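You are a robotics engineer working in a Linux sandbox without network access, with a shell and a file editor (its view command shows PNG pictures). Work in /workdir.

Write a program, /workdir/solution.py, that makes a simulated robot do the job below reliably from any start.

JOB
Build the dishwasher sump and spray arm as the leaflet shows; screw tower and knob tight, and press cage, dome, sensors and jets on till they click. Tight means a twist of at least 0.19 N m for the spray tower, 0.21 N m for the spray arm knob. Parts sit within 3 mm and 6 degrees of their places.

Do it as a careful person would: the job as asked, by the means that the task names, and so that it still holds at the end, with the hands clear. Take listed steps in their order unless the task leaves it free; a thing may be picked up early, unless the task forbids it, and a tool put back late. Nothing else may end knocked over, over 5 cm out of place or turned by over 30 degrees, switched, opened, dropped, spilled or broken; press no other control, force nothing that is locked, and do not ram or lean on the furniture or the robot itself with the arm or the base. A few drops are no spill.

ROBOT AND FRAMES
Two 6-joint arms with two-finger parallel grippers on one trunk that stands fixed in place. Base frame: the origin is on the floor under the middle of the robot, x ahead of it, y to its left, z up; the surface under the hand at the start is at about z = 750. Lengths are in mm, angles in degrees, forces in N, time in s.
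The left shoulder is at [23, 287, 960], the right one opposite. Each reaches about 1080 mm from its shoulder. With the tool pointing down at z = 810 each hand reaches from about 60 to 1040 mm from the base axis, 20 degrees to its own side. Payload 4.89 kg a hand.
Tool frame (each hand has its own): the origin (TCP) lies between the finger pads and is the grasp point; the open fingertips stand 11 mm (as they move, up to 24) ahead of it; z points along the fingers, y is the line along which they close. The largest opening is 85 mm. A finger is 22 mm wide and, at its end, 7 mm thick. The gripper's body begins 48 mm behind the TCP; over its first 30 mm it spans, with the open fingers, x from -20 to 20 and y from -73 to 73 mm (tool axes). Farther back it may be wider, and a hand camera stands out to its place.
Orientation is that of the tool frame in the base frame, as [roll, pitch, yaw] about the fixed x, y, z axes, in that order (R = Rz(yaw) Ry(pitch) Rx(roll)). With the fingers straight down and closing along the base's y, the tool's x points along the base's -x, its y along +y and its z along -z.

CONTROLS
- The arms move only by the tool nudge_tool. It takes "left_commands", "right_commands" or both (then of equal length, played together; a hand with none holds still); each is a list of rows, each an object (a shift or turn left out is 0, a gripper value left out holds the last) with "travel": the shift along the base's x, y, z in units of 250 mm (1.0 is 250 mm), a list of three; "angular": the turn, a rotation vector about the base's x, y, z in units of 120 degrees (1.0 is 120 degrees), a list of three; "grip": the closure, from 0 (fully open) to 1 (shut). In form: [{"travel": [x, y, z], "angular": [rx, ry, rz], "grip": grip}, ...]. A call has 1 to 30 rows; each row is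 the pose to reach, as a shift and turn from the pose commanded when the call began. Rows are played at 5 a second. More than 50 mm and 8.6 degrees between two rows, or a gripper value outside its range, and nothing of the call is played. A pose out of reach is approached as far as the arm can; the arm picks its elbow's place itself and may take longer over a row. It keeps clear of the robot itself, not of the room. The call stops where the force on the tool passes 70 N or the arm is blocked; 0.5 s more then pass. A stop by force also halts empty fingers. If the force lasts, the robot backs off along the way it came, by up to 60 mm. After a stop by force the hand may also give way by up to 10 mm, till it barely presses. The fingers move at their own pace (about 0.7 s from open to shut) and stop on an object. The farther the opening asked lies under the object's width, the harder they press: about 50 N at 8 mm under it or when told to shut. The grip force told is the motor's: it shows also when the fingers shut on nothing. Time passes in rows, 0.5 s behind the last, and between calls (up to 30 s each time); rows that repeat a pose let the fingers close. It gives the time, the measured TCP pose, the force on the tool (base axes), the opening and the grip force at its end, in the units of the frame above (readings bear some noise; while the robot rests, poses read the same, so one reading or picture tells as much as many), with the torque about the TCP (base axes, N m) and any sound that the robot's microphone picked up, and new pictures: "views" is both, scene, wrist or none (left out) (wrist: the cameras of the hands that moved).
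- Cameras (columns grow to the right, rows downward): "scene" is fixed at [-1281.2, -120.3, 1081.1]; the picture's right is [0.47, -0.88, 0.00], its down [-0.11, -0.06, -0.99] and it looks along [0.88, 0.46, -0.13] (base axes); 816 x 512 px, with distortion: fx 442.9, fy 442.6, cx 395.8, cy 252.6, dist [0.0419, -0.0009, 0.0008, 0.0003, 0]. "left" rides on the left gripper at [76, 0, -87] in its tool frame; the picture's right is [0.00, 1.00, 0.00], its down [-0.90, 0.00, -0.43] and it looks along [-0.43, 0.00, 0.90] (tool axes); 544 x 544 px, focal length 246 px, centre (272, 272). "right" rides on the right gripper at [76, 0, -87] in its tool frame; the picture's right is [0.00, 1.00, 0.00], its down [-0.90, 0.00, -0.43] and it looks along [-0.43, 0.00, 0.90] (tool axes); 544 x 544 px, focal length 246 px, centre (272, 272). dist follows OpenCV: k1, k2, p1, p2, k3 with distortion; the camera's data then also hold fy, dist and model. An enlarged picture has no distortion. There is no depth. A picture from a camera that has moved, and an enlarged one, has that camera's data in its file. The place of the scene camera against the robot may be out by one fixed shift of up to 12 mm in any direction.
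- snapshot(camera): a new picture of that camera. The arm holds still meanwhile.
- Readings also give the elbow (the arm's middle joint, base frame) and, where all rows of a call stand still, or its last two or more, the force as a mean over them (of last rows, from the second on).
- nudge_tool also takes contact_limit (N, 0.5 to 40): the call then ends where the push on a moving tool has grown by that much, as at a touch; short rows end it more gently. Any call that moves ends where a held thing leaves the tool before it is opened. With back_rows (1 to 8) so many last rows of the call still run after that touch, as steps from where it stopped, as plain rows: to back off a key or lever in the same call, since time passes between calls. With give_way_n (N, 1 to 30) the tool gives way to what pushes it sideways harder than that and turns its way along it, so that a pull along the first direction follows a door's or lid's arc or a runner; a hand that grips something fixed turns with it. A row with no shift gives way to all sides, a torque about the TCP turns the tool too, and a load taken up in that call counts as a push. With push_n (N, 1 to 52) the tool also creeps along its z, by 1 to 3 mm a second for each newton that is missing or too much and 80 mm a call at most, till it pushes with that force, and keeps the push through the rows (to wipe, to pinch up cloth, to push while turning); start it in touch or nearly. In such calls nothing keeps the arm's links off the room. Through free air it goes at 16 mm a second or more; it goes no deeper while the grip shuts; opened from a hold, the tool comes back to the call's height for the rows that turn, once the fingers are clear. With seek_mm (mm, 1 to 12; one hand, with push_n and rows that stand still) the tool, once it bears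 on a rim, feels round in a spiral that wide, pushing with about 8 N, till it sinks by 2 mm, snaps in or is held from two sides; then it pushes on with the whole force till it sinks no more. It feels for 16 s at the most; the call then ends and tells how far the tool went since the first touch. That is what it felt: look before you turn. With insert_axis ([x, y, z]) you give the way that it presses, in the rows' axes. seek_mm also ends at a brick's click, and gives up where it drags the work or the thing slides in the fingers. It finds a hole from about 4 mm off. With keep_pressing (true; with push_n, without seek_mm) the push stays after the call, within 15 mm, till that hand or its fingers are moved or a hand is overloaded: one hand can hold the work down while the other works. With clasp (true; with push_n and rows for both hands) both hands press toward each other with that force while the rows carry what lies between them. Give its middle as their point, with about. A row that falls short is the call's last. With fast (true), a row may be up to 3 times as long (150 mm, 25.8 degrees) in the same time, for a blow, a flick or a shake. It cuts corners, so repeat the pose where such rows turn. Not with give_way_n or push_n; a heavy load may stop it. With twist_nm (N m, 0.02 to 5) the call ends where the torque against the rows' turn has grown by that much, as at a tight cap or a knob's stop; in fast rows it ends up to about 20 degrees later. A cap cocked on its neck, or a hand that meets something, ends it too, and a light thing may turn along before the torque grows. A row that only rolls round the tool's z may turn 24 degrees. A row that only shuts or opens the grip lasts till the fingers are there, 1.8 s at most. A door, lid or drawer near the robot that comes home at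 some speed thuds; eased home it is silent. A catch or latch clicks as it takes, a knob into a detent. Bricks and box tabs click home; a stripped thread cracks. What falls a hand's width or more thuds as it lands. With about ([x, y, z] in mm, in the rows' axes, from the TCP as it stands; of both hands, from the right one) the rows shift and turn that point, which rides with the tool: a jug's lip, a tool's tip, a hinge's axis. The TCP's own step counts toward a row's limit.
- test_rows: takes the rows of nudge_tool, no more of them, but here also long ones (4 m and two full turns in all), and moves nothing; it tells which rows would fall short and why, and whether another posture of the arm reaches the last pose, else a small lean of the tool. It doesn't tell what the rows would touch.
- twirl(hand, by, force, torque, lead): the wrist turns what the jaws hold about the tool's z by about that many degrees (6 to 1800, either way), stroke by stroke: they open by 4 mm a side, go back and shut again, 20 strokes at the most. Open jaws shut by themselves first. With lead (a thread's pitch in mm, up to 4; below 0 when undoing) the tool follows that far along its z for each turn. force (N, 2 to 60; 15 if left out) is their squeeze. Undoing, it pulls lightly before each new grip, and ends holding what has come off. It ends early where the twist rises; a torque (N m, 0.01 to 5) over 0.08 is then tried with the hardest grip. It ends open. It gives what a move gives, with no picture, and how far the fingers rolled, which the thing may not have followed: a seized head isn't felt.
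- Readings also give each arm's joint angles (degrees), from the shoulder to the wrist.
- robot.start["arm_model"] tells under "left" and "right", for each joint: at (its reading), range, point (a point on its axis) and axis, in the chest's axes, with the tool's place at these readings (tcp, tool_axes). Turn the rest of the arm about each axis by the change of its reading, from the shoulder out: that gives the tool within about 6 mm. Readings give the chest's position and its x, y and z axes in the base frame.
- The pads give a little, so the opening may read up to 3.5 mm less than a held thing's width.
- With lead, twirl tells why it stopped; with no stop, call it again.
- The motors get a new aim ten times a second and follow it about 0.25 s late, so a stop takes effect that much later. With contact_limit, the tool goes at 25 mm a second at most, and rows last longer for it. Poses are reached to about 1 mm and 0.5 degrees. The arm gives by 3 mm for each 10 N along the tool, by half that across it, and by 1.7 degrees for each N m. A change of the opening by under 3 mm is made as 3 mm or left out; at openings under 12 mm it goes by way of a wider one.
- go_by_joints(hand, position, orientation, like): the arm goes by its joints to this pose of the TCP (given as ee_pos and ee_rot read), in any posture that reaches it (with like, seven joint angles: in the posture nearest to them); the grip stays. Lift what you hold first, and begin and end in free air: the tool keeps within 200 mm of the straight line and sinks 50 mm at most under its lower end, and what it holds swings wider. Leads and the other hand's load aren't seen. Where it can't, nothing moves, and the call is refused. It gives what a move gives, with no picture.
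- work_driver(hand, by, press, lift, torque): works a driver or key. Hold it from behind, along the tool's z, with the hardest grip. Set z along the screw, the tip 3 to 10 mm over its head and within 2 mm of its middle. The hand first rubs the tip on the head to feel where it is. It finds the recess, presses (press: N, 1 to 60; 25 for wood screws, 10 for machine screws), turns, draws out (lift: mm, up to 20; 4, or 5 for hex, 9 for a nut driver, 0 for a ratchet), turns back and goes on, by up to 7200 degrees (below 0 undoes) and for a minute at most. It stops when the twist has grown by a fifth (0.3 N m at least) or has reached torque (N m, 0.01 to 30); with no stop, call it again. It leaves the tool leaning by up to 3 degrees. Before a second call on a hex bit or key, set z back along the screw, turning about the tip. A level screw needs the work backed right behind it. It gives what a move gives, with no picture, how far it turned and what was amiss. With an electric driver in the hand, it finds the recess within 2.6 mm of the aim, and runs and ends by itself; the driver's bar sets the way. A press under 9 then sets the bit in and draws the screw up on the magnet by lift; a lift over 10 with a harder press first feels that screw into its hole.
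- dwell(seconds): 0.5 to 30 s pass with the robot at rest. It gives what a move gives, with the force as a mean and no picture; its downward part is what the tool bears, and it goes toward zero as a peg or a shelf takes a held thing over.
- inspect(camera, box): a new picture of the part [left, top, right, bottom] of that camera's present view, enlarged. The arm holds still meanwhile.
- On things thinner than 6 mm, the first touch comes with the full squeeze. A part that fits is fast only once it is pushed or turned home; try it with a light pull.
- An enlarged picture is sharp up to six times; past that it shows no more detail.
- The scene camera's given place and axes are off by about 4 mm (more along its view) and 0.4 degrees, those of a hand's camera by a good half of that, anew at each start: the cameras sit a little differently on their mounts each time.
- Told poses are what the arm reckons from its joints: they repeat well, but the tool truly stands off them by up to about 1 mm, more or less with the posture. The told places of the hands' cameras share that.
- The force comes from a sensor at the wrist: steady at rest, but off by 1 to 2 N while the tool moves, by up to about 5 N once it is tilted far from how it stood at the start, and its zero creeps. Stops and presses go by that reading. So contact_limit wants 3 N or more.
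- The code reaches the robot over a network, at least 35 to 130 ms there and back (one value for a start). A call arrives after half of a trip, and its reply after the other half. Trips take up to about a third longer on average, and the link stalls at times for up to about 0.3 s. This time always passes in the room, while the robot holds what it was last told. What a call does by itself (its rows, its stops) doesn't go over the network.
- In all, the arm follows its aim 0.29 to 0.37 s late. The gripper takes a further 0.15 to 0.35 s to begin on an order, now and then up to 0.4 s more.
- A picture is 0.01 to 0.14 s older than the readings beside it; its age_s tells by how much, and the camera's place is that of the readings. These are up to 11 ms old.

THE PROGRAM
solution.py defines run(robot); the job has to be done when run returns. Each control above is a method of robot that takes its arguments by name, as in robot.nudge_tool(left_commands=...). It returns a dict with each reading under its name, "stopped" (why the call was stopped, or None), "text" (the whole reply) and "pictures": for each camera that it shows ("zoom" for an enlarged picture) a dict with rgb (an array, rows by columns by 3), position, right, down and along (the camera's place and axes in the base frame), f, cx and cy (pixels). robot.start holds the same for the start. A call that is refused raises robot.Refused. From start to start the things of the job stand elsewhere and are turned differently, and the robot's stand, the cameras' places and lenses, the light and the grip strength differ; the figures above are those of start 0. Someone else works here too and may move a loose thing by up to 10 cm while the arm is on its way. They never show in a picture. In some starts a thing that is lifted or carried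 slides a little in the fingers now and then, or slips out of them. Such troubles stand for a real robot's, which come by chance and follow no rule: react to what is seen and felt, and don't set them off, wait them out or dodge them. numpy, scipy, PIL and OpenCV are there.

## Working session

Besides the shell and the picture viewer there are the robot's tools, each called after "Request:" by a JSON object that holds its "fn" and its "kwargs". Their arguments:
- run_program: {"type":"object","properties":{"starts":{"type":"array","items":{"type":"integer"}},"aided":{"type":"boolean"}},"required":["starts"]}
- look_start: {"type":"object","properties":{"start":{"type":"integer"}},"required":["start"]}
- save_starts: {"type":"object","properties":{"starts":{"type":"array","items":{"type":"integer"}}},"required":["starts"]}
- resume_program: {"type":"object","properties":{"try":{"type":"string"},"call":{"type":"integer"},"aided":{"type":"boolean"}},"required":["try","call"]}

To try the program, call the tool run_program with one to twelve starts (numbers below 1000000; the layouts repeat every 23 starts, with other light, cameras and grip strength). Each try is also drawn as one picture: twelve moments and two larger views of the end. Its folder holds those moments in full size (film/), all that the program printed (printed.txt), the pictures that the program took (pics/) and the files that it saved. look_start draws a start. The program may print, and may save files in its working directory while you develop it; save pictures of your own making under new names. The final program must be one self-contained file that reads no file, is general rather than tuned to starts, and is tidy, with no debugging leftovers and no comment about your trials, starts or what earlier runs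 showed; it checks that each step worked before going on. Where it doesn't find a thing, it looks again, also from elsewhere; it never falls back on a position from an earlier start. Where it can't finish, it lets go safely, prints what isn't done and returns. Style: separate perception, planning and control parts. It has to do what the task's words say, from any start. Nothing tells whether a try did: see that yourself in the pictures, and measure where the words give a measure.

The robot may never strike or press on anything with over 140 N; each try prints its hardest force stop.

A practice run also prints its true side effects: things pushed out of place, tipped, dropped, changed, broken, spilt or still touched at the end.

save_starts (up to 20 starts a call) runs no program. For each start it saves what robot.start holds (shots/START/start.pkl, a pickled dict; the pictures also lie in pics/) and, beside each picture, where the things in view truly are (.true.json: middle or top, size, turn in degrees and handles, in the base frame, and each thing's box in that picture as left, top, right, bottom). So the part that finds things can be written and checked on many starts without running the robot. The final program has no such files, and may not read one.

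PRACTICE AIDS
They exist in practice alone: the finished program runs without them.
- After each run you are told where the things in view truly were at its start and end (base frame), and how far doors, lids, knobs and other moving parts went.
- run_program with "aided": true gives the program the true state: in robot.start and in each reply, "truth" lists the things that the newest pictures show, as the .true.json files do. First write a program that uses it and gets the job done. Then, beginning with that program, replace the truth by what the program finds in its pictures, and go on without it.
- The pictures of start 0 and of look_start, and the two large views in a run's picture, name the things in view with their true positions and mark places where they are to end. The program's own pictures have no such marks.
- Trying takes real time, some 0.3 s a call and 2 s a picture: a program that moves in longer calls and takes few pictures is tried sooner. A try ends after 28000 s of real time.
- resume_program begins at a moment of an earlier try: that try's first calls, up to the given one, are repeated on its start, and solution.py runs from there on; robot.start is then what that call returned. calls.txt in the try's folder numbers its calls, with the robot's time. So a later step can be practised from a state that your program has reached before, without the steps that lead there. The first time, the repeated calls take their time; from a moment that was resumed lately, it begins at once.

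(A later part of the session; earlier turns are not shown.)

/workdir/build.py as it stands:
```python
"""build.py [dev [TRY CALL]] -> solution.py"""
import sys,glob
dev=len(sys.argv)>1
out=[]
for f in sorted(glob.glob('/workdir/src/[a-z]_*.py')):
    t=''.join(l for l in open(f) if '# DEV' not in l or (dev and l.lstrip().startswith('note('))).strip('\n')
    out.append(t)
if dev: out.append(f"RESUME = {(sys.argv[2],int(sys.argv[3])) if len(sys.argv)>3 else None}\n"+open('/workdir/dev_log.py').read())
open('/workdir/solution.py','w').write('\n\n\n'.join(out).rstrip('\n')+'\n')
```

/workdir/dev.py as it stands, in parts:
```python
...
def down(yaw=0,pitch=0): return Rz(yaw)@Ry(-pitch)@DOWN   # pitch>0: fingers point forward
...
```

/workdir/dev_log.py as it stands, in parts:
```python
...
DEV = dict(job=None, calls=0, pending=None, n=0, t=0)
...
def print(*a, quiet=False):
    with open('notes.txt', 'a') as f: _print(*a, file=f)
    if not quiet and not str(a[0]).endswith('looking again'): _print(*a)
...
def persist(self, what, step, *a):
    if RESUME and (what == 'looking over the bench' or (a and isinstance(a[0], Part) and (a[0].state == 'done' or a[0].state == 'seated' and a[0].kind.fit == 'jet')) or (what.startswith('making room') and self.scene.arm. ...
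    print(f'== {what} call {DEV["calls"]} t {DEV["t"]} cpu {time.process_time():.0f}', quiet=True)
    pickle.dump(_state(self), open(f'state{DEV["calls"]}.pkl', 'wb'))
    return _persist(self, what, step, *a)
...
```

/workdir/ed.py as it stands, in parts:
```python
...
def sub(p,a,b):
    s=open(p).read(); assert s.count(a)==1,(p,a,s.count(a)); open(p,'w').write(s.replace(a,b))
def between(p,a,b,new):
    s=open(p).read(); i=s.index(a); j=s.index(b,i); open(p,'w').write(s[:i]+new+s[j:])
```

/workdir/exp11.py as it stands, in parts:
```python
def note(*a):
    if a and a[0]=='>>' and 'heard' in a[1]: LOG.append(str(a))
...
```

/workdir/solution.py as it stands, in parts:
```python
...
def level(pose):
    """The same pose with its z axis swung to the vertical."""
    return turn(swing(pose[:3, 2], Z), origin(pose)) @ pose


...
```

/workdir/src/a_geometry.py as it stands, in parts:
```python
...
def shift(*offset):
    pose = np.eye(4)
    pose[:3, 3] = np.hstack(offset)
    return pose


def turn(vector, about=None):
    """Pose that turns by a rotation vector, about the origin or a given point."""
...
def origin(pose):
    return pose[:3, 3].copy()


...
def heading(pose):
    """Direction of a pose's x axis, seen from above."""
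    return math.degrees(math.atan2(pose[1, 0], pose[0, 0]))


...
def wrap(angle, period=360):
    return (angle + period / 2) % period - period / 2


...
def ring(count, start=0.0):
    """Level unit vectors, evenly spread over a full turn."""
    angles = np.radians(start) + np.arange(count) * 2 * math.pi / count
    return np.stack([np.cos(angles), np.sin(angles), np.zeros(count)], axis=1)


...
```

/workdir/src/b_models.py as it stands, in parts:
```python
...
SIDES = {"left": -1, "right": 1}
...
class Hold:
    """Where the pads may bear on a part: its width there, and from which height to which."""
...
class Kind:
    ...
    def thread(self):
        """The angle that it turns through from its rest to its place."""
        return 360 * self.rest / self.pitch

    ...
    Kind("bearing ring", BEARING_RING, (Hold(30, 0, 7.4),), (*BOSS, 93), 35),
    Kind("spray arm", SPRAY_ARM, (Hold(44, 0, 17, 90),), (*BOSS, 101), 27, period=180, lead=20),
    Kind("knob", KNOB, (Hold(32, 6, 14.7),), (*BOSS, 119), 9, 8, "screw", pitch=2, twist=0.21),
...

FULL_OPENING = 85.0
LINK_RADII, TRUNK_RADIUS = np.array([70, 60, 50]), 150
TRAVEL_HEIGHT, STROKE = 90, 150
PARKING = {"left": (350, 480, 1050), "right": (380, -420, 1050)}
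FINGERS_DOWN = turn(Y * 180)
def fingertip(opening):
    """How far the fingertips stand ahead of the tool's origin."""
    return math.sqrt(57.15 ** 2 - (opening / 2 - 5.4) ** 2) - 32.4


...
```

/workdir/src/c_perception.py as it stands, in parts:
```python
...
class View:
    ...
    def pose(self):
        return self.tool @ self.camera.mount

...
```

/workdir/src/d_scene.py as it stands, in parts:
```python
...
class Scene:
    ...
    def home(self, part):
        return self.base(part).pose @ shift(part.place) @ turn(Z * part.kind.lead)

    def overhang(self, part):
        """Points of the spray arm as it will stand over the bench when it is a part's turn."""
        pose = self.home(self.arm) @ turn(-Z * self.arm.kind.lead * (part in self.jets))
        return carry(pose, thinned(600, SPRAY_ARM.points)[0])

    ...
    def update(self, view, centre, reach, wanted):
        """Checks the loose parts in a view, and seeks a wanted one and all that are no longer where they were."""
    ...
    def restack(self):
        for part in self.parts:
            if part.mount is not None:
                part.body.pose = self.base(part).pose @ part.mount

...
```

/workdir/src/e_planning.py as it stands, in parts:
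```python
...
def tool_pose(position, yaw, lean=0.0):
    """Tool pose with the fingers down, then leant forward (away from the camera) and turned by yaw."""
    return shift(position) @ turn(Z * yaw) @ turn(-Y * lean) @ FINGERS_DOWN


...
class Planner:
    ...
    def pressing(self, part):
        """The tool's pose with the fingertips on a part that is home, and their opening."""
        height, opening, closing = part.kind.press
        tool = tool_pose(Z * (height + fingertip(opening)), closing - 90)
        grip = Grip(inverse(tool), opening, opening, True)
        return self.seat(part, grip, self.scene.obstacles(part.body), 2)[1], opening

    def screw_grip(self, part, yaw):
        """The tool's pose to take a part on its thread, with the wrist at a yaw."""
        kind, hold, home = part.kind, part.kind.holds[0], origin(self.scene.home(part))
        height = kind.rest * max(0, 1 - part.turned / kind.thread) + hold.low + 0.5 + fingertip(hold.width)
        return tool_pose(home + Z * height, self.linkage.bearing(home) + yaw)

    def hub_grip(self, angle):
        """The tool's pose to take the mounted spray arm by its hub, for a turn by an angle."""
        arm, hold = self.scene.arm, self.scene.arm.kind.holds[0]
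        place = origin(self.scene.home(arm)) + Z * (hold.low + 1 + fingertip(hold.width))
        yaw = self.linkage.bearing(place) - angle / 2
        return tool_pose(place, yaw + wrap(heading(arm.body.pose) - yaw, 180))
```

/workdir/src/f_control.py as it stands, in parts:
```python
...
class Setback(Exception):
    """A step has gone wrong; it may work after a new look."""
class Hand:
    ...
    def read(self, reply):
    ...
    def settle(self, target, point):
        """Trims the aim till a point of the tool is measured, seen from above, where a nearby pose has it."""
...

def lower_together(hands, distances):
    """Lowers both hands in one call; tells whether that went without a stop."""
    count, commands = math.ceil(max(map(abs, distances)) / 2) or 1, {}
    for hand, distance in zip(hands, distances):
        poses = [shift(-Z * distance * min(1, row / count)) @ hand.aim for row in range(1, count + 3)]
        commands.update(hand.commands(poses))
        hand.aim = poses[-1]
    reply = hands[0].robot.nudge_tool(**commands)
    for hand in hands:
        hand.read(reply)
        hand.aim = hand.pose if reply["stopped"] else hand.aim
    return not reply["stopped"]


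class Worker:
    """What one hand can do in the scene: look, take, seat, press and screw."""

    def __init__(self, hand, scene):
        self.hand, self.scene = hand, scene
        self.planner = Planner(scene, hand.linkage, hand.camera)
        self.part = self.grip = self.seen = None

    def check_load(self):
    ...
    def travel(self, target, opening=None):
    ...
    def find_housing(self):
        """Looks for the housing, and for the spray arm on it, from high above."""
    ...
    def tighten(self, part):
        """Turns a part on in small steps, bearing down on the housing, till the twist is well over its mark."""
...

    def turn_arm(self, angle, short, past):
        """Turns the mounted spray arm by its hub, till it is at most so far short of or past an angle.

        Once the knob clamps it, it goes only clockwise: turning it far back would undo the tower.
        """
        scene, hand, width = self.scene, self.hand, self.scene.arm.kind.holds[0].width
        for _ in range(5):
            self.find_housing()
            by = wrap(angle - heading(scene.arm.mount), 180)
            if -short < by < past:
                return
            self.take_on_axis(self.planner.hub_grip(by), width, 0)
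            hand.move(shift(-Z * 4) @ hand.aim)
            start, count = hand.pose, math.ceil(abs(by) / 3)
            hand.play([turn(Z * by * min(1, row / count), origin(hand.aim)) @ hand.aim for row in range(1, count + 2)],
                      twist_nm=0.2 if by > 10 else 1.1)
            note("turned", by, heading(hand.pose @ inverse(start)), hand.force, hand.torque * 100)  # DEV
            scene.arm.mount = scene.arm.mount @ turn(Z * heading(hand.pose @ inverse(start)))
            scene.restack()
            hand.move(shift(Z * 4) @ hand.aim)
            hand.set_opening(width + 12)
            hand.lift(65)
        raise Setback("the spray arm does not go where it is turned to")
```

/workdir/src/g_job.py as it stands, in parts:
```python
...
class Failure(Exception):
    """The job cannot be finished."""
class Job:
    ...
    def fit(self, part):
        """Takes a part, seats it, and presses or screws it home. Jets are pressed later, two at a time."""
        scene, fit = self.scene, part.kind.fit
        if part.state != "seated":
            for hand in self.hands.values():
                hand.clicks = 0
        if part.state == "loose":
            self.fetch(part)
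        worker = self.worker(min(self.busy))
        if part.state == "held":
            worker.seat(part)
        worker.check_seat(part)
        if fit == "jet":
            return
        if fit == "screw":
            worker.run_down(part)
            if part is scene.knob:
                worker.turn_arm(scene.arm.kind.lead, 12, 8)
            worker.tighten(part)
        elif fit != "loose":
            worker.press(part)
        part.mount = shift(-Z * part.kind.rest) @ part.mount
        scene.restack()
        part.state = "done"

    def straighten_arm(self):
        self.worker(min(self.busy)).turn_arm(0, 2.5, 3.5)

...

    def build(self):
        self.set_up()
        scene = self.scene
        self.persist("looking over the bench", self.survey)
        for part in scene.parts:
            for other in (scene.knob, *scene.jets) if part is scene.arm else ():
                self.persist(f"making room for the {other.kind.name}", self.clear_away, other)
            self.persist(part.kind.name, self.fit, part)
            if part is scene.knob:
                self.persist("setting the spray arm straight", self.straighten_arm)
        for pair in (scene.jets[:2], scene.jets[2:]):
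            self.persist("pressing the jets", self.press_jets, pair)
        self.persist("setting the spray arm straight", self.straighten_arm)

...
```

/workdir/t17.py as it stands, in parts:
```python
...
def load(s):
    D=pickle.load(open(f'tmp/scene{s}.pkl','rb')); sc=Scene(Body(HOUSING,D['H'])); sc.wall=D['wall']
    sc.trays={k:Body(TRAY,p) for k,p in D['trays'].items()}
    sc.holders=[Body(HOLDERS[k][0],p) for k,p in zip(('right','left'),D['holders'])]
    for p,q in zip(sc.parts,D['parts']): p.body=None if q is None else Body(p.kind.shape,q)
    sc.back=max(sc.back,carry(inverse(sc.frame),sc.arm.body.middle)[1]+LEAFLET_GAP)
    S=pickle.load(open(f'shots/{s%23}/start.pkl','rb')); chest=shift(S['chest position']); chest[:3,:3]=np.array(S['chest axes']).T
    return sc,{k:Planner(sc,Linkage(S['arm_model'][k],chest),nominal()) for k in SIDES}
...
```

```bash
cd /workdir && for r in 031 032; do echo == $r; cat runs/${r}_start2/printed.txt; ls runs/${r}_start2; head -3 runs/${r}_start2/calls.txt; done; cat dev_log.py | head -80
```

```text
== 031
knob ccw fz 2 tower -130 housing -138.0 -9:-30[877] -7:-28 -4:-26 -4:-24 -2:-22 -3:-20 -3:-18 -2:-16 -2:-14 -3:-12 0:-10 -3:-8 -2:0 -2:8 -3:16 -1:24 -2:28 -2:32 -2:36 -3:41 -3:45 -4:49 -3:53 -3:57 -3:61 -3:65 -3:69 -3:73[878] -2:77 -2:81 -3:84 -2:84
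knob cw fz 0 tower -130 housing -138.0 4:80[878] 3:77 4:73 4:68[877] 4:65 3:61 2:57 2:53 2:49 2:45 3:41 3:37 4:33 4:29 2:26 3:21 1:14 3:5 3:-2 3:-4 3:-6 3:-8 2:-10 3:-12 4:-14 3:-16 3:-18 4:-20 4:-22 3:-24 4:-26 8:-28 9:-30 11:-31 13:-33 20:-35 19:-37 23:-39 31:-41 36:-42 40:-44
hub cw fz 12 tower -131 housing -172.0 25:-51/170[877] 26:-55/165 29:-59/161 33:-66/154 44:-74/147 46:-81/139 54:-89/131 64:-97/123 68:-104/116 76:-112/108 77:-120/100 89:-127/93[876] 106:-134/86 143:-138/80 141:-138/76 139:-138/72 132:-139/67 104:-138/65 91:-138/63 129:-138/60 104:-139/57 127:-139/53
Not done: orange jet, orange jet, blue jet, blue jet.
calls 818 t 1227.9 cpu 7
calls.txt
film
film.png
notes.txt
pics
printed.txt
solution.py
start.pkl
views.pkl
1 5.1 s nudge_tool
2 9.9 s nudge_tool
3 10.8 s nudge_tool
== 032
knob ccw fz 0 tower -130 housing -138.0 -21:-20[877] -20:-18 -17:-16 -12:-14 -13:-12 -8:-10 -8:-8 -5:-6 -4:-4 -3:-2 -4:0 -4:2 -5:10 -5:18 -4:26 -3:34 -3:38 -5:42 -4:46 -4:50 -3:54 -4:58 -5:62 -5:65 -5:70 -4:74[878] -3:78 -4:81 -4:85 -5:89 -4:93 -2:93
knob cw fz 0 tower -130 housing -138.0 2:89[878] 0:85 2:81 1:77 2:73 1:69[877] 1:65 2:61 1:57 3:53 2:49 1:45 2:41 1:37 2:33 -1:29 0:21 0:13 1:5 1:3 0:1 2:-2 0:-4 4:-6 6:-8 9:-10 10:-12 11:-14 12:-16 16:-18 19:-19 21:-21 23:-23 26:-25 25:-27 23:-29 26:-31 24:-33 53:-33 50:-33 51:-33
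Not done: bearing ring, spray arm, orange jet, orange jet, blue jet, blue jet.
calls 702 t 1080.0 cpu 3
calls.txt
film
film.png
notes.txt
pics
printed.txt
solution.py
start.pkl
views.pkl
1 5.1 s nudge_tool
2 9.9 s nudge_tool
3 10.8 s nudge_tool
import pickle, time, os
np.set_printoptions(precision=1, suppress=True, linewidth=250)
DEV = dict(job=None, calls=0, pending=None, n=0, t=0)
def _fmt(x):
    if isinstance(x, (float, np.floating)): return f'{x:.2f}'
    if isinstance(x, (tuple, list)): return '(' + ' '.join(map(_fmt, x)) + ')'
    return str(x)
_print = print
def print(*a, quiet=False):
    with open('notes.txt', 'a') as f: _print(*a, file=f)
    if not quiet and not str(a[0]).endswith('looking again'): _print(*a)
def note(*things): print(f'  [{DEV["calls"]} p{DEV["n"]}]', *map(_fmt, things), quiet=True)
def _state(job):
    sc = job.scene
    return dict(H=sc.housing.pose, frame=sc.frame, wall=sc.wall, back=sc.back, trays={k: b.pose for k, b in sc.trays.items()},
        holders=[(k, b.pose) for k, b in zip(sc.trays, sc.holders)], busy=set(job.busy),
        parts=[(p.state, p.body and p.body.pose, p.mount, p.turned) for p in sc.parts],
        cams={k: (h.camera.mount, h.camera.grey, h.aim) for k, h in job.hands.items()},
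        held={k: (w.part and sc.parts.index(w.part), w.grip and vars(w.grip), w.seen) for k, w in job.workers.items()})
def _restore(job, S):
    job.use_scene(Scene(Body(HOUSING, S['frame']))); sc = job.scene; sc.housing.pose = S['H']; sc.wall = S['wall']; job.busy = S['busy']
    sc.trays = {k: Body(TRAY, p) for k, p in S['trays'].items()}; sc.holders = [Body(HOLDERS[k][0], p) for k, p in S['holders']]
    for p, (st, pose, mount, turned) in zip(sc.parts, S['parts']):
        p.state, p.body, p.mount, p.turned = st, None if pose is None else Body(p.kind.shape, pose), mount, turned
    sc.back = S.get('back') or carry(inverse(sc.frame), sc.arm.body.middle)[1] + LEAFLET_GAP
    for k, (m, g, aim) in S['cams'].items(): h = job.hands[k]; h.camera.mount, h.camera.grey, h.aim = m, g, aim
def _flush():
    if DEV['pending'] is None: return
    v, side = DEV['pending']; DEV['pending'] = None; job = DEV['job']
    if not job.scene: return
    with open('views.pkl', 'ab') as f:
        pickle.dump(dict(n=DEV['n'], call=DEV['calls'], side=side, tool=v.tool, opening=v.opening, mount=v.camera.mount, grey=v.camera.grey, state=_state(job), truth=DEV.get('truth'),
            pic=dict(jpg=cv2.imencode('.jpg', v.rgb[..., ::-1], [1, 95])[1], f=v.focal, cx=v.centre[0] + .5, cy=v.centre[1] + .5)), f)
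class _Robot:
    def __init__(s, r):
        s.r = r; s.start = r.start; s.Refused = r.Refused
        if RESUME:
            first = pickle.load(open(f'/workdir/runs/{RESUME[0]}/start.pkl', 'rb')); now = r.dwell(seconds=0.5); DEV['calls'] = RESUME[1] + 1
            s.start = {**first, **{k: v for k, v in now.items() if k.startswith(('left_', 'right_'))}}
        pickle.dump(s.start, open('start.pkl', 'wb'))
    def __getattr__(s, name):
        def call(**k):
            _flush(); DEV['calls'] += 1; rep = getattr(s.r, name)(**k)
            if 'truth' in rep:
                DEV['truth'] = rep['truth']; T = {t['name']: t for t in rep['truth']}; h = T.get('sump housing'); DEV['h'] = h = h or DEV.get('h')
                ys = {n[-5:]: round(wrap(T[n]['yaw'] - h['yaw'])) for n in ('spray tower', 'spray arm knob', 'lower spray arm') if h and n in T and T[n]['centre'][2] > 830}
                if any(DEV.setdefault('ys', {}).get(k) != v for k, v in ys.items()): DEV['ys'].update(ys); note('TRUE', ys, h['yaw'])
            if name != 'inspect':
                DEV['t'] = rep.get('t', 0)
                for l in rep['text'].split('\n'):
                    if not l.startswith(('t:', 'left_', 'right_', 'chest', 'head pan')) and 'joints allow' not in l and 'as much as was asked' not in l and 'amount asked' not in l and l.strip(): note('>>', l[:230])
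            return rep
        return call
_look = Hand.look
def look(self, *a):
    v = _look(self, *a); DEV['n'] += 1; DEV['pending'] = (v, self.side); return v
Hand.look = look
_init = Job.__init__
def init(self, robot): DEV['job'] = self; _init(self, robot)
Job.__init__ = init
_persist = Job.persist
def persist(self, what, step, *a):
    if RESUME and (what == 'looking over the bench' or (a and isinstance(a[0], Part) and (a[0].state == 'done' or a[0].state == 'seated' and a[0].kind.fit == 'jet')) or (what.startswith('making room') and self.scene.arm.state != 'loose') or (a and isinstance(a[0], list) and a[0][0].state == 'done')): return
    print(f'== {what} call {DEV["calls"]} t {DEV["t"]} cpu {time.process_time():.0f}', quiet=True)
    pickle.dump(_state(self), open(f'state{DEV["calls"]}.pkl', 'wb'))
    return _persist(self, what, step, *a)
Job.persist = persist
_set_up = Job.set_up
def set_up(self):
    if not RESUME: return _set_up(self)
    _restore(self, pickle.load(open(f'/workdir/runs/{RESUME[0]}/state{RESUME[1]}.pkl', 'rb')))
Job.set_up = set_up
_run = run
def run(robot):
    try: _run(_Robot(robot))
    finally: _flush(); print('calls', DEV['calls'], 't', DEV['t'], 'cpu', round(time.process_time()))
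```

```bash
cd /workdir && python3 -c "
import json
t=json.load(open('shots/2/pics/000_scene.true.json'))
print(type(t)); 
for x in (t if isinstance(t,list) else t.get('things',t)): print(x)
" | cut -c1-330 | head -30
```

```text
<class 'dict'>
{'name': 'sump housing', 'centre': [600.0, 57.0, 784.0], 'size': [216.0, 216.0, 68.0], 'yaw': -138.0, 'tilt': 0, 'foot_top_z': [750.0, 818.0], 'box': [351, 203, 425, 262]}
{'name': 'check ball', 'centre': [902.0, 283.0, 767.0], 'size': [19.0, 19.0, 19.0], 'yaw': 74.0, 'tilt': 0, 'foot_top_z': [758.0, 777.0], 'box': [329, 165, 335, 169]}
{'name': 'overfill float', 'centre': [716.0, 272.0, 768.0], 'size': [26.0, 25.0, 20.0], 'yaw': -75.0, 'tilt': 0, 'foot_top_z': [758.0, 778.0], 'box': [320, 199, 329, 208]}
{'name': 'sump screen', 'centre': [840.0, 187.0, 765.0], 'size': [84.0, 156.0, 14.0], 'yaw': -45.0, 'tilt': 0, 'foot_top_z': [758.0, 772.0], 'box': [339, 169, 375, 196]}
{'name': 'diverter disc', 'centre': [320.0, -136.0, 769.0], 'size': [36.0, 36.0, 21.0], 'yaw': -135.0, 'tilt': 0, 'foot_top_z': [758.0, 779.0], 'box': [451, 318, 467, 333]}
{'name': 'fine filter', 'centre': [481.0, -184.0, 775.0], 'size': [48.0, 48.0, 34.0], 'yaw': -135.0, 'tilt': 0, 'foot_top_z': [758.0, 792.0], 'box': [464, 258, 484, 280]}
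{'name': 'coarse filter', 'centre': [423.0, -242.0, 782.0], 'size': [54.0, 54.0, 49.0], 'yaw': -135.0, 'tilt': 0, 'foot_top_z': [758.0, 807.0], 'box': [489, 276, 511, 298]}
{'name': 'arm bearing ring', 'centre': [457.0, -95.0, 762.0], 'size': [30.0, 29.0, 8.0], 'yaw': -135.0, 'tilt': 0, 'foot_top_z': [758.0, 766.0], 'box': [435, 272, 446, 283]}
{'name': 'lower spray arm', 'centre': [722.0, -77.0, 761.0], 'size': [420.0, 44.0, 21.0], 'yaw': -134.0, 'tilt': 0, 'foot_top_z': [750.0, 771.0], 'box': [388, 176, 486, 249]}
{'name': 'ball cage', 'centre': [768.0, 312.0, 770.0], 'size': [32.0, 32.0, 25.0], 'yaw': -135.0, 'tilt': 0, 'foot_top_z': [758.0, 783.0], 'box': [310, 185, 321, 197]}
{'name': 'float dome', 'centre': [682.0, 226.0, 775.0], 'size': [37.0, 37.0, 35.0], 'yaw': -135.0, 'tilt': 0, 'foot_top_z': [758.0, 793.0], 'box': [330, 203, 344, 218]}
{'name': 'turbidity sensor', 'centre': [430.0, -20.0, 773.0], 'size': [28.0, 28.0, 31.0], 'yaw': -135.0, 'tilt': 0, 'foot_top_z': [758.0, 789.0], 'box': [408, 276, 419, 288]}
{'name': 'heat sensor', 'centre': [373.0, -76.0, 770.0], 'size': [18.0, 18.0, 24.0], 'yaw': -135.0, 'tilt': 0, 'foot_top_z': [758.0, 782.0], 'box': [431, 298, 439, 306]}
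{'name': 'spray tower', 'centre': [539.0, -126.0, 797.0], 'size': [56.0, 56.0, 79.0], 'yaw': -135.0, 'tilt': 0, 'foot_top_z': [758.0, 837.0], 'box': [440, 235, 461, 263]}
{'name': 'spray arm knob', 'centre': [372.0, -191.0, 766.0], 'size': [32.0, 32.0, 16.0], 'yaw': -20.0, 'tilt': 0, 'foot_top_z': [758.0, 774.0], 'box': [473, 299, 487, 314]}
{'name': 'blue spray jet', 'centre': [731.0, 348.0, 757.0], 'size': [17.0, 17.0, 15.0], 'yaw': -56.0, 'tilt': 0, 'foot_top_z': [750.0, 765.0], 'box': [301, 199, 307, 205]}
```

```bash
cd /workdir && for s in 97 104 106 111; do echo == $s; awk '/^== knob/{f=1} /^== orange jet/{f=0} f' runs/030_start$s/notes.txt | grep -E "stroke|tighten|turned|TRUE|inserted" | tail -14 | cut -c1-260; done; grep -n "RESUME =" runs/031_start2/solution.py runs/032_start2/solution.py runs/028_start2/solution.py runs/029_start2/solution.py runs/027_start2/solution.py runs/026_start2/solution.py
```

```text
== 97
  [625 p129] TRUE {'tower': -155, ' knob': 111, 'y arm': -159} -135.00
  [626 p129] TRUE {'tower': -155, ' knob': 10, 'y arm': -159} -135.00
  [626 p129] stroke 1466.80 False -0.14 [1.  0.5 0.1] -2.64
  [638 p130] TRUE {'tower': -155, ' knob': 8, 'y arm': -159} -135.00
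  [639 p130] TRUE {'tower': -155, ' knob': 6, 'y arm': -160} -135.00
  [640 p130] TRUE {'tower': -155, ' knob': 4, 'y arm': -160} -135.00
  [641 p130] TRUE {'tower': -155, ' knob': 3, 'y arm': -161} -135.00
  [642 p130] TRUE {'tower': -155, ' knob': 1, 'y arm': -161} -135.00
  [643 p130] TRUE {'tower': -155, ' knob': -1, 'y arm': -161} -135.00
  [644 p131] tighten [18. 24. 30. 35. 40. 46.] [-0.1 -1.3  8.2] 
  [645 p131] TRUE {'tower': -155, ' knob': -1, 'y arm': -162} -135.00
  [662 p132] TRUE {'tower': -155, ' knob': -19, 'y arm': -179} -135.00
  [662 p132] turned -18.36 -17.90 [-1.1 -1.1  7.7] [ 3. 10. 15.]
  [663 p132] TRUE {'tower': -155, ' knob': -19, 'y arm': -180} -135.00
== 104
  [591 p124] stroke 1200.00 True 0.03 [-2.1  3.   3.2] -2.06
  [592 p124] TRUE {'tower': -137, ' knob': 106, 'y arm': -159} -135.00
  [599 p124] TRUE {'tower': -138, ' knob': -52, 'y arm': -159} -135.00
  [600 p124] TRUE {'tower': -137, ' knob': -160, 'y arm': -159} -135.00
  [600 p124] stroke 1465.90 False -0.10 [-0.9  1.3  0.5] -2.40
  [613 p125] TRUE {'tower': -138, ' knob': -160, 'y arm': -159} -135.00
  [615 p125] TRUE {'tower': -138, ' knob': -161, 'y arm': -160} -135.00
  [616 p125] TRUE {'tower': -138, ' knob': -163, 'y arm': -160} -135.00
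  [617 p125] TRUE {'tower': -138, ' knob': -165, 'y arm': -161} -135.00
  [618 p125] TRUE {'tower': -138, ' knob': -167, 'y arm': -161} -135.00
  [619 p126] tighten [29. 38. 39. 49.] [-2.1 -0.5  8.5] 
  [635 p127] TRUE {'tower': -138, ' knob': 175, 'y arm': -179} -135.00
  [635 p127] turned -18.70 -18.20 [-1.9 -0.5  9. ] [-13.   2.  33.]
  [636 p127] TRUE {'tower': -138, ' knob': 174, 'y arm': -180} -135.00
== 106
  [804 p183] TRUE {'tower': -138, ' knob': 118, 'y arm': -160} -133.00
  [805 p183] TRUE {'tower': -138, ' knob': 114, 'y arm': -160} -133.00
  [806 p183] TRUE {'tower': -138, ' knob': 113, 'y arm': -160} -133.00
  [807 p183] TRUE {'tower': -138, ' knob': 111, 'y arm': -160} -133.00
  [808 p183] TRUE {'tower': -138, ' knob': 109, 'y arm': -161} -133.00
  [809 p183] TRUE {'tower': -138, ' knob': 107, 'y arm': -162} -133.00
  [810 p183] TRUE {'tower': -138, ' knob': 106, 'y arm': -162} -133.00
  [811 p183] TRUE {'tower': -138, ' knob': 105, 'y arm': -162} -133.00
  [812 p183] TRUE {'tower': -138, ' knob': 104, 'y arm': -163} -133.00
  [813 p184] tighten [11. 15. 19. 27. 28. 34. 39. 40. 45.] [-1.3  0.1  6.6] 
  [814 p184] TRUE {'tower': -138, ' knob': 103, 'y arm': -163} -133.00
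  [831 p185] TRUE {'tower': -138, ' knob': 87, 'y arm': -179} -133.00
  [831 p185] turned -16.92 -16.30 [-3.1  1.6  7.5] [-18.   4.  30.]
  [832 p185] TRUE {'tower': -138, ' knob': 87, 'y arm': -180} -133.00
== 111
  [719 p143] turned -8.39 -7.70 [-1.8 -1.   5.1] [ 10. -11.  38.]
  [734 p144] TRUE {'tower': -137, ' knob': -171, 'y arm': -174} -135.00
  [734 p144] turned -7.33 -6.50 [ 1.  -0.8  7.5] [18. -5. 36.]
  [749 p145] TRUE {'tower': -137, ' knob': -172, 'y arm': -175} -135.00
  [749 p145] turned -6.38 -5.60 [-0.9 -1.   5.6] [10. -3. 37.]
setting the spray arm straight: the spray arm does not go where it is turned to; looking again
  [762 p146] TRUE {'tower': -137, ' knob': -173, 'y arm': -176} -135.00
  [762 p146] turned -5.23 -4.70 [-0.9 -1.6  7.3] [13. -3. 37.]
  [776 p147] turned -4.29 -3.20 [-1.8 -1.9  7.2] [ 7.  1. 46.]
  [777 p147] TRUE {'tower': -137, ' knob': -174, 'y arm': -177} -135.00
  [791 p148] turned -3.42 -2.80 [-1.7 -1.7  7.1] [10. -2. 49.]
  [792 p148] TRUE {'tower': -137, ' knob': -174, 'y arm': -178} -135.00
  [802 p149] TRUE {'tower': -137, ' knob': -175, 'y arm': -178} -135.00
  [802 p149] turned -2.52 -1.30 [-1.8 -2.2  7.3] [21. -9. 54.]
runs/031_start2/solution.py:2158:RESUME = ('026_start2', 590)
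runs/032_start2/solution.py:2158:RESUME = ('025_start2', 539)
runs/028_start2/solution.py:2123:RESUME = ('026_start2', 590)
runs/029_start2/solution.py:2123:RESUME = ('026_start2', 590)
runs/027_start2/solution.py:2123:RESUME = ('026_start2', 590)
runs/026_start2/solution.py:2123:RESUME = ('024_start2', 512)
```

```bash
cd /workdir && for r in 024 025 026; do echo == $r; grep -hE "stroke|tighten|turned|TRUE|inserted|==" runs/${r}_start2/printed.txt | awk '/^== knob/{f=1} /^== orange jet/{f=0} f' | cut -c1-200 | tail -42 ; done | cut -c1-170 | tail -120
```

```text
== 024
== knob call 512 t 880.0 cpu 13
  [525 p55] TRUE {'tower': -130, ' knob': -124, 'y arm': 179} -138.00
  [526 p55] TRUE {'tower': -130, ' knob': -15, 'y arm': 179} -138.00
  [532 p57] inserted 8.30 0 [0.3 0.4 1.3]
  [533 p57] TRUE {'tower': -130, ' knob': -173, 'y arm': 179} -138.00
  [534 p57] TRUE {'tower': -130, ' knob': 46, 'y arm': 179} -138.00
  [535 p58] stroke 300.20 True 0.08 [0.9 3.  2.9] -1.90 
  [552 p59] TRUE {'tower': -130, ' knob': -112, 'y arm': 179} -138.00
  [553 p59] TRUE {'tower': -130, ' knob': 106, 'y arm': 179} -138.00
  [554 p60] stroke 600.10 True 0.06 [ 0.5 -0.2  3. ] -2.02 
  [562 p60] TRUE {'tower': -130, ' knob': -52, 'y arm': 179} -138.00
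  [563 p60] TRUE {'tower': -130, ' knob': 165, 'y arm': 179} -138.00
  [564 p61] stroke 900.30 True 0.00 [-0.6 -0.4  3.4] -1.81 
  [571 p61] TRUE {'tower': -130, ' knob': 8, 'y arm': 179} -138.00
  [572 p61] TRUE {'tower': -130, ' knob': -134, 'y arm': 179} -138.00
  [573 p62] stroke 1200.40 True 0.06 [0.1 0.  3.1] -1.73 
  [580 p62] TRUE {'tower': -130, ' knob': 69, 'y arm': 179} -138.00
  [581 p62] TRUE {'tower': -130, ' knob': -30, 'y arm': 179} -138.00
  [582 p63] stroke 1463.00 False -0.09 [ 0.5 -3.   0.4] -2.19 
  [589 p63] TRUE {'tower': -130, ' knob': -30, 'y arm': -180} -138.00
  [590 p63] TRUE {'tower': -130, ' knob': -30, 'y arm': 179} -138.00
  [591 p63] TRUE {'tower': -130, ' knob': -32, 'y arm': 179} -138.00
  [592 p64] tighten 2 0.11 [-5.1 -1.3  9.1] 
  [593 p64] TRUE {'tower': -130, ' knob': -34, 'y arm': 179} -138.00
  [594 p65] tighten 4 0.14 [-2.6 -0.8  8.7] 
  [595 p65] TRUE {'tower': -130, ' knob': -35, 'y arm': 179} -138.00
  [596 p65] TRUE {'tower': -130, ' knob': -36, 'y arm': 179} -138.00
  [596 p66] tighten 6 0.16 [-1.9 -0.9  8.6] 
  [597 p66] TRUE {'tower': -130, ' knob': -38, 'y arm': 178} -138.00
  [598 p67] tighten 8 0.25 [-2.3 -0.9  8.6] 
  [599 p67] TRUE {'tower': -130, ' knob': -39, 'y arm': 178} -138.00
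  [600 p68] tighten 10 0.26 [-4.6 -1.4  9.1] 
  [601 p68] TRUE {'tower': -130, ' knob': -40, 'y arm': 178} -138.00
  [602 p69] tighten 12 0.31 [-4.8 -1.6  8.7] 
  [603 p69] TRUE {'tower': -130, ' knob': -42, 'y arm': 177} -138.00
  [604 p70] tighten 14 0.35 [-1.9 -0.7  8.7] 
== 025
== knob call 454 t 0 cpu 1
  [455 p0] TRUE {'tower': -130} -138.00
  [470 p4] TRUE {'tower': -130, ' knob': -125} -138.00
  [471 p4] TRUE {'tower': -130, ' knob': -15} -138.00
  [480 p6] inserted 7.90 0 [1.  0.2 1.2]
  [481 p6] TRUE {'tower': -130, ' knob': -172} -138.00
  [482 p6] TRUE {'tower': -130, ' knob': 47} -138.00
  [483 p7] stroke 299.80 True 0.04 [ 1.2 -0.2  3.9] -1.50 
  [499 p8] TRUE {'tower': -130, ' knob': -111} -138.00
  [500 p8] TRUE {'tower': -130, ' knob': 107} -138.00
  [501 p9] stroke 600.10 True 0.05 [ 0.  -0.6  4. ] -1.72 
  [511 p9] TRUE {'tower': -130, ' knob': 106} -138.00
  [512 p9] TRUE {'tower': -130, ' knob': -52} -138.00
  [513 p9] TRUE {'tower': -130, ' knob': 165} -138.00
  [514 p10] stroke 900.50 True 0.00 [-0.1  0.6  3.1] -1.52 
  [525 p10] TRUE {'tower': -130, ' knob': 7} -138.00
  [526 p10] TRUE {'tower': -130, ' knob': -135} -138.00
  [527 p11] stroke 1200.80 True 0.03 [0.5 0.4 3.4] -1.54 
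  [537 p11] TRUE {'tower': -130, ' knob': 67} -138.00
  [538 p11] TRUE {'tower': -130, ' knob': -21} -138.00
  [539 p12] stroke 1444.10 False -0.16 [0.9 0.  0.2] -1.69 
  [551 p12] TRUE {'tower': -130, ' knob': -22} -138.00
  [552 p13] tighten 2 0.25 [-2.1 -1.5 10.3] 
  [553 p13] TRUE {'tower': -130, ' knob': -24} -138.00
  [554 p14] tighten 4 0.23 [-1.9 -1.  10.2] 
  [555 p14] TRUE {'tower': -130, ' knob': -26} -138.00
  [556 p15] tighten 6 0.28 [-1.9 -0.9 10.1] 
  [557 p15] TRUE {'tower': -130, ' knob': -28} -138.00
  [558 p16] tighten 8 0.28 [-1.6 -1.3 10. ] 
  [559 p16] TRUE {'tower': -130, ' knob': -30} -138.00
  [560 p17] tighten 10 0.28 [-1.5 -1.4 10.3] 
  [561 p17] TRUE {'tower': -130, ' knob': -32} -138.00
  [562 p18] tighten 12 0.29 [-2.  -1.1  8.1] 
  [563 p18] TRUE {'tower': -130, ' knob': -33} -138.00
  [564 p19] tighten 14 0.49 [-2.1 -0.8  8.3] 
  [566 p20] tighten 16 0.42 [-2.  -0.9  8.6] 
  [568 p21] tighten 18 0.46 [-1.1  2.6 10. ] 
  [570 p22] tighten 20 0.33 [-0.3  3.2  8.3] 
  [572 p23] tighten 22 0.61 [-1.5  1.2 10. ] 
== 026
  [628 p26] tighten 28 0.52 [ 1.1 -0.4  6.9] 
  [629 p26] TRUE {'tower': -130, ' knob': -48, 'y arm': 174} -138.00
  [630 p27] tighten 30 0.47 [4.  1.6 6.3] 
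  [632 p28] tighten 32 0.48 [ 1.6 -0.1  6.7] 
  [633 p28] TRUE {'tower': -130, ' knob': -48, 'y arm': 173} -138.00
  [634 p29] tighten 34 0.43 [ 0.4 -1.2  6.3] 
  [635 p29] TRUE {'tower': -130, ' knob': -49, 'y arm': 173} -138.00
  [636 p30] tighten 36 0.44 [ 0.8 -0.6  6.7] 
  [638 p31] tighten 38 0.42 [ 0.4 -1.1  7.1] 
  [639 p31] TRUE {'tower': -130, ' knob': -49, 'y arm': 172} -138.00
  [640 p32] tighten 40 0.46 [ 0.6 -0.8  6.8] 
  [641 p32] TRUE {'tower': -130, ' knob': -50, 'y arm': 172} -138.00
  [642 p33] tighten 42 0.45 [ 0.7 -0.9  4.4] 
  [644 p34] tighten 44 0.47 [ 1.1 -0.2  4.6] 
  [646 p35] tighten 46 0.45 [ 3.3 -0.8  4.5] 
  [647 p35] TRUE {'tower': -130, ' knob': -51, 'y arm': 171} -138.00
  [648 p36] tighten 48 0.42 [ 3.5 -0.2  4.7] 
  [650 p37] tighten 50 0.38 [ 3.4 -0.8  4.3] 
  [652 p38] tighten 52 0.37 [ 1.4 -0.3  4.3] 
  [654 p39] tighten 54 0.34 [ 1.4 -0.7  4.6] 
  [656 p40] tighten 56 0.33 [ 1.3 -0.9  4.3] 
  [658 p41] tighten 58 0.30 [ 0.8 -0.5  4.8] 
  [659 p41] TRUE {'tower': -130, ' knob': -52, 'y arm': 171} -138.00
  [660 p42] tighten 60 0.26 [ 1.  -0.1  5.2] 
  [662 p43] tighten 62 0.26 [ 1.  -1.   4.8] 
  [663 p43] TRUE {'tower': -130, ' knob': -52, 'y arm': 170} -138.00
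  [664 p44] tighten 64 0.43 [ 1.9 -0.9  5.3] 
  [666 p45] tighten 66 0.55 [ 2.  -1.4  5.2] 
  [668 p46] tighten 68 0.66 [ 1.  -0.7  4.4] 
  [669 p46] TRUE {'tower': -130, ' knob': -53, 'y arm': 170} -138.00
  [680 p47] TRUE {'tower': -130, ' knob': -54, 'y arm': 168} -138.00
  [682 p48] TRUE {'tower': -130, ' knob': -56, 'y arm': 166} -138.00
  [684 p49] TRUE {'tower': -130, ' knob': -58, 'y arm': 164} -138.00
  [686 p50] TRUE {'tower': -130, ' knob': -60, 'y arm': 162} -138.00
  [688 p51] TRUE {'tower': -130, ' knob': -61, 'y arm': 161} -138.00
  [690 p52] TRUE {'tower': -130, ' knob': -63, 'y arm': 159} -138.00
  [692 p53] TRUE {'tower': -130, ' knob': -65, 'y arm': 157} -138.00
  [694 p54] TRUE {'tower': -130, ' knob': -66, 'y arm': 156} -138.00
  [696 p55] TRUE {'tower': -130, ' knob': -68, 'y arm': 154} -138.00
  [698 p56] TRUE {'tower': -130, ' knob': -69, 'y arm': 153} -138.00
  [700 p57] TRUE {'tower': -130, ' knob': -70, 'y arm': 152} -138.00
  [701 p57] TRUE {'tower': -130, ' knob': -69, 'y arm': 152} -138.00
```

```bash
cd /workdir && ls start0/pics pics | head -30; cat start0/pics/000_left.json; for s in 97 104 106 111; do awk '/^== knob/{f=1} /^== orange jet/{f=0} f' runs/030_start$s/notes.txt | grep -E "inserted"; done
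```

```text
pics:

start0/pics:
000_left.json
000_left.png
000_right.json
000_right.png
000_scene.json
000_scene.png
{"position": [464.5, 146.6, 1163.7], "right": [0.0013, 1.0, 0.0004], "down": [0.9036, -0.0013, 0.4282], "along": [0.4282, -0.0003, -0.9036], "f": 246.4, "cx": 272.0, "cy": 272.0, "age_s": 0.103}  [583 p128] inserted 8.20 0 [1.  0.3 1. ]
  [556 p123] inserted 8.10 0 [0.4 1.2 0.5]
  [739 p181] inserted 8.30 0 [ 0.4  0.8 -0.2]
  [595 p137] inserted 7.80 0 [-1.2 -1.3 -0.2]
```

View /workdir/start0/pics/000_left.png

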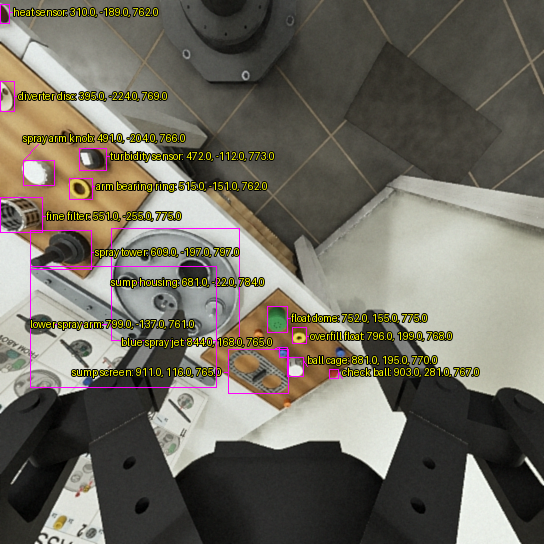

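```bash
cd /workdir
cat > /tmp/e1.py <<'E'
import sys; sys.path.insert(0,'/workdir')
from ed import *
sub(B,'period=180, lead=20)','period=180, lead=100)')
sub(B,'TRAVEL_HEIGHT, STROKE = 90, 150','TRAVEL_HEIGHT, STROKE = 90, 150\nBLADE_HOLD = Hold(32, 3, 14, 90, (135, 0))')
between(E,'    def hub_grip(self, angle):','wrap(heading(arm.body.pose) - yaw, 180))','''    def blade_grip(self, side, angle):
        """The tool's pose to take the blade of the mounted spray arm that stays on one side in a turn by an angle."""
        hold, arm = BLADE_HOLD, self.scene.arm
        middle = -90 * SIDES[side] - angle / 2
        yaw = middle + wrap(heading(arm.body.pose) - middle, 180)
        place = Z * (hold.low - 2 + fingertip(hold.width)) + hold.at[0] * ring(1, yaw)[0]
        return tool_pose(origin(self.scene.home(arm)) + place, yaw + 180)''')
E
cat ed.py
```

```text
A,B,C,D,E,F,G=('/workdir/src/'+n+'.py' for n in 'a_geometry b_models c_perception d_scene e_planning f_control g_job'.split())
def sub(p,a,b):
    s=open(p).read(); assert s.count(a)==1,(p,a,s.count(a)); open(p,'w').write(s.replace(a,b))
def between(p,a,b,new):
    s=open(p).read(); i=s.index(a); j=s.index(b,i); open(p,'w').write(s[:i]+new+s[j:])
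```

```bash
cd /workdir && cat > /tmp/e1.py <<'E'
import sys; sys.path.insert(0,'/workdir')
from ed import *
sub(B,'period=180, lead=20)','period=180, lead=100)')
sub(B,'FULL_OPENING = 85.0','BLADE_HOLD = Hold(32, 3, 14, 90, (135, 0))\n\nFULL_OPENING = 85.0')
s=open(E).read(); s=s[:s.index('    def hub_grip(self, angle):')]+'''    def blade_grip(self, side, angle):
        """The tool's pose to take that blade of the mounted spray arm which stays on one side in a turn by an angle."""
        hold, arm = BLADE_HOLD, self.scene.arm
        middle = -90 * SIDES[side] - angle / 2
        yaw = middle + wrap(heading(arm.body.pose) - middle, 180)
        place = Z * (hold.low - 2 + fingertip(hold.width)) + hold.at[0] * ring(1, yaw)[0]
        return tool_pose(origin(self.scene.home(arm)) + place, yaw + 180)
'''
open(E,'w').write(s)
sub(E,'''        pose = self.home''' if False else '''    def screw_grip(self, part, yaw):''','''    def screw_grip(self, part, yaw):''')
between(F,'def lower_together(hands, distances):','class Worker:','')
s=open(F).read(); s=s[:s.index('    def turn_arm(self, angle, short, past):')].rstrip('\n')+'''


class Pair:
    """What takes both hands, one at each blade of the spray arm."""

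    def __init__(self, workers):
        self.workers, self.scene = workers, workers[0].scene
        self.hands = [worker.hand for worker in workers]

    def play(self, paths, opening=None):
        """Takes both hands through as many poses each; tells whether that went without a stop."""
        for first in range(0, len(paths[0]), 30):
            batches, commands = [path[first:first + 30] for path in paths], {}
            for hand, batch in zip(self.hands, batches):
                commands.update(hand.commands(batch, opening))
            reply = self.hands[0].robot.nudge_tool(**commands)
            for hand, batch in zip(self.hands, batches):
                hand.read(reply)
                hand.aim = hand.pose if reply["stopped"] else batch[-1]
            if reply["stopped"]:
                return False
        return True

    def lower(self, distances, step=2):
        count = math.ceil(max(map(abs, distances)) / step) or 1
        return self.play([[shift(-Z * distance * min(1, row / count)) @ hand.aim for row in range(1, count + 3)]
                          for hand, distance in zip(self.hands, distances)])

    def set_opening(self, opening):
        self.play([[hand.aim] for hand in self.hands], opening)

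    def lift(self):
        self.lower((-55, -55), 5)
        for hand in self.hands:
            hand.aim = hand.pose

    def twist(self, axis):
        """The torque on both hands about a vertical axis."""
        return sum(np.cross(origin(hand.pose) - axis, hand.force)[2] / 1000 + hand.torque[2] for hand in self.hands)

    def turn_arm(self, angle):
        """Turns the spray arm by its blades; the harder that goes, the more the hands bear down on the housing."""
        scene, width = self.scene, BLADE_HOLD.width
        axis, start = origin(scene.home(scene.arm)), heading(scene.arm.mount) % 180
        tools = [worker.planner.blade_grip(worker.hand.side, angle) for worker in self.workers]
        for worker, tool in zip(self.workers, tools):
            worker.travel(shift(Z * 45) @ tool, width + 16)
            worker.hand.settle(shift(Z * 45) @ tool, np.zeros(3))
        held = all(hand.lower(tool[2, 3], 4, 6) or hand.pose[2, 3] < tool[2, 3] + 2
                   for hand, tool in zip(self.hands, tools))
        zero = self.twist(axis)
        if held:
            self.set_opening(0)
            held = all(abs(hand.opening - width) < 4 for hand in self.hands)
        note("blades", held, [hand.opening for hand in self.hands], [hand.force for hand in self.hands], self.twist(axis) - zero)  # DEV
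        if held:
            angles = np.linspace(0, angle, math.ceil(abs(angle) / 4) + 1)[1:]
            angles = np.hstack([0, 0, angles, angle, angle])
            depths = np.interp(angles - angle, (20, 100), (5, 1)) * (angle < 0)
            held = self.play([[shift(-Z * depth) @ turn(Z * step, axis) @ hand.aim for step, depth in zip(angles, depths)]
                              for hand in self.hands])
            note("turned", angle, [hand.force for hand in self.hands], self.twist(axis) - zero)  # DEV
            scene.arm.mount = scene.arm.mount @ turn(Z * angle)
            scene.restack()
            self.lower([-depths[-1]] * 2)
        self.set_opening(width + 16)
        self.lift()
        if not held:
            raise Setback("the hands do not get hold of the blades")

    def press(self, jets):
        """Presses two jets that face each other at once, so that neither the spray arm nor the housing tips."""
        heights = []
        for worker in self.workers:
            jet = max(jets, key=lambda jet: -SIDES[worker.hand.side] * jet.body.middle[1])
            tool, opening = worker.planner.pressing(jet)
            if tool is None:
                raise Setback("there is no room to press them")
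            worker.travel(shift(Z * 20) @ tool, opening)
            worker.hand.clicks = 0
            heights.append(worker.hand.pose[2, 3] - tool[2, 3])
        zero = np.array([hand.force[2] for hand in self.hands])
        self.lower(heights)
        for _ in range(12):
            push, clicks = np.array([hand.force[2] for hand in self.hands]) - zero, self.hands[0].clicks
            note("jets", push, clicks, [hand.pose[2, 3] for hand in self.hands])  # DEV
            if clicks >= 2 or push.min() > 50 or not self.lower(np.clip(0.3 * (53 - push), 0, 2.5)):
                break
        self.lift()
        if self.hands[0].clicks < 2 and push.min() < 48:
            raise Setback("they have not clicked")
'''
s=s.replace("axis, start = origin(scene.home(scene.arm)), heading(scene.arm.mount) % 180","axis = origin(scene.home(scene.arm))")
open(F,'w').write(s)
sub(G,'''                worker.turn_arm(scene.arm.kind.lead, 12, 8)
            worker.tighten(part)''','''                self.set_arm_back()
            self.worker(worker.hand.side).tighten(part)''')
between(G,'    def straighten_arm(self):','    def build(self):','''    def pair(self):
        """Both workers, first the one whose hand is over the bench."""
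        sides = sorted(SIDES, key=lambda side: side not in self.busy)
        self.busy = set(SIDES)
        return Pair([self.workers[side] for side in sides])

    def arm_heading(self):
        """Looks which way the spray arm points on the housing."""
        self.worker(min(self.busy)).find_housing()
        return heading(self.scene.arm.mount)

    def set_arm_back(self):
        """Sees that the spray arm, which still spins freely, stands as far short of its heading as it should."""
        for _ in range(3):
            angle = wrap(self.scene.arm.kind.lead - self.arm_heading(), 180)
            if -10 < angle < 5:
                return
            self.pair().turn_arm(angle)
        raise Setback("the spray arm does not stay where it is put")

    def straighten_arm(self):
        """Turns the clamped spray arm clockwise to its heading, and the knob with it to the end of its thread.

        It is never turned the other way, for that would undo the tower.
        """
        for _ in range(4):
            angle = wrap(self.arm_heading() - 85, 180) + 85
            if angle < 3:
                return
            if abs(wrap(heading(self.scene.housing.pose) - heading(self.scene.frame))) > 15:
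                raise Failure("the housing turns along with the spray arm")
            self.pair().turn_arm(-min(angle, 110))
        raise Setback("the spray arm does not follow the hands")

    def press_jets(self, jets):
        for jet in jets:
            if jet.state != "seated":
                self.fit(jet)
        self.straighten_arm()
        self.pair().press(jets)
        for jet in jets:
            jet.state = "done"

''')
sub(G,'''        for pair in (scene.jets[:2], scene.jets[2:]):
            self.persist("pressing the jets", self.press_jets, pair)''','''        for jets in (scene.jets[:2], scene.jets[2:]):
            self.persist("pressing the jets", self.press_jets, jets)''')
E
python3 /tmp/e1.py && grep -n "^== " runs/030_start111/notes.txt runs/030_start97/notes.txt runs/030_start104/notes.txt runs/030_start106/notes.txt | grep -E "knob|spray arm|ring"
```

```text
runs/030_start111/notes.txt:236:== bearing ring call 499 t 879.1 cpu 94
runs/030_start111/notes.txt:248:== making room for the knob call 524 t 917.9 cpu 96
runs/030_start111/notes.txt:259:== spray arm call 544 t 952.6 cpu 97
runs/030_start111/notes.txt:273:== knob call 568 t 998.8 cpu 99
runs/030_start111/notes.txt:312:== setting the spray arm straight call 675 t 1213.5 cpu 106
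runs/030_start111/notes.txt:425:== setting the spray arm straight call 943 t 1767.5 cpu 162
runs/030_start97/notes.txt:211:== bearing ring call 482 t 872.7 cpu 96
runs/030_start97/notes.txt:223:== making room for the knob call 510 t 915.4 cpu 98
runs/030_start97/notes.txt:234:== spray arm call 530 t 950.9 cpu 99
runs/030_start97/notes.txt:248:== knob call 560 t 1004.6 cpu 102
runs/030_start97/notes.txt:290:== setting the spray arm straight call 647 t 1200.0 cpu 108
runs/030_start97/notes.txt:391:== setting the spray arm straight call 840 t 1582.0 cpu 133
runs/030_start104/notes.txt:216:== bearing ring call 486 t 875.2 cpu 92
runs/030_start104/notes.txt:228:== making room for the knob call 511 t 915.0 cpu 94
runs/030_start104/notes.txt:233:== spray arm call 511 t 915.0 cpu 94
runs/030_start104/notes.txt:248:== knob call 537 t 959.7 cpu 96
runs/030_start104/notes.txt:289:== setting the spray arm straight call 622 t 1154.5 cpu 103
runs/030_start104/notes.txt:378:== setting the spray arm straight call 796 t 1484.8 cpu 125
runs/030_start106/notes.txt:290:== bearing ring call 618 t 1153.0 cpu 129
runs/030_start106/notes.txt:302:== making room for the knob call 645 t 1195.8 cpu 131
runs/030_start106/notes.txt:319:== spray arm call 688 t 1265.4 cpu 133
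runs/030_start106/notes.txt:333:== knob call 713 t 1313.9 cpu 135
runs/030_start106/notes.txt:377:== setting the spray arm straight call 816 t 1529.7 cpu 141
runs/030_start106/notes.txt:461:== setting the spray arm straight call 986 t 1846.3 cpu 164
```

```bash
cd /workdir && python3 - <<'E'
from ed import *
sub(F,'''        heights = []
        for worker in self.workers:
            jet =''','''        self.scene.arm.mount, heights = level(self.scene.arm.mount), []
        self.scene.restack()
        for worker in self.workers:
            jet =''')
E
cat > exp12.py <<'E'
_play=Pair.play
def _seg(self,paths,opening=None):
    if len(paths[0])<16: return _play(self,paths,opening)
    ax=origin(self.scene.home(self.scene.arm)); z=self.twist(ax)
    for i in range(0,len(paths[0]),2):
        if not _play(self,[p[i:i+2] for p in paths]): return False
        note('seg',(self.twist(ax)-z),[h.force[2] for h in self.hands])
    return True
Pair.play=_seg
E
python3 - <<'E'
import re
s=open('/workdir/build.py').read()
if 'AUTO' not in s:
    s=s.replace("if dev: out.append(","AUTO=[a for a in sys.argv[2:] if a.endswith('.py')]; sys.argv=[a for a in sys.argv if a not in AUTO]\nif dev: out.append(").replace("open('/workdir/solution.py'","out+=[open(a).read() for a in AUTO]\nopen('/workdir/solution.py'")
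    open('/workdir/build.py','w').write(s)
E
python3 build.py dev 030_start111 544 exp12.py && python3 -c "import solution" && grep -n "RESUME =" solution.py
```

```text
2222:RESUME = ('030_start111', 544)
```

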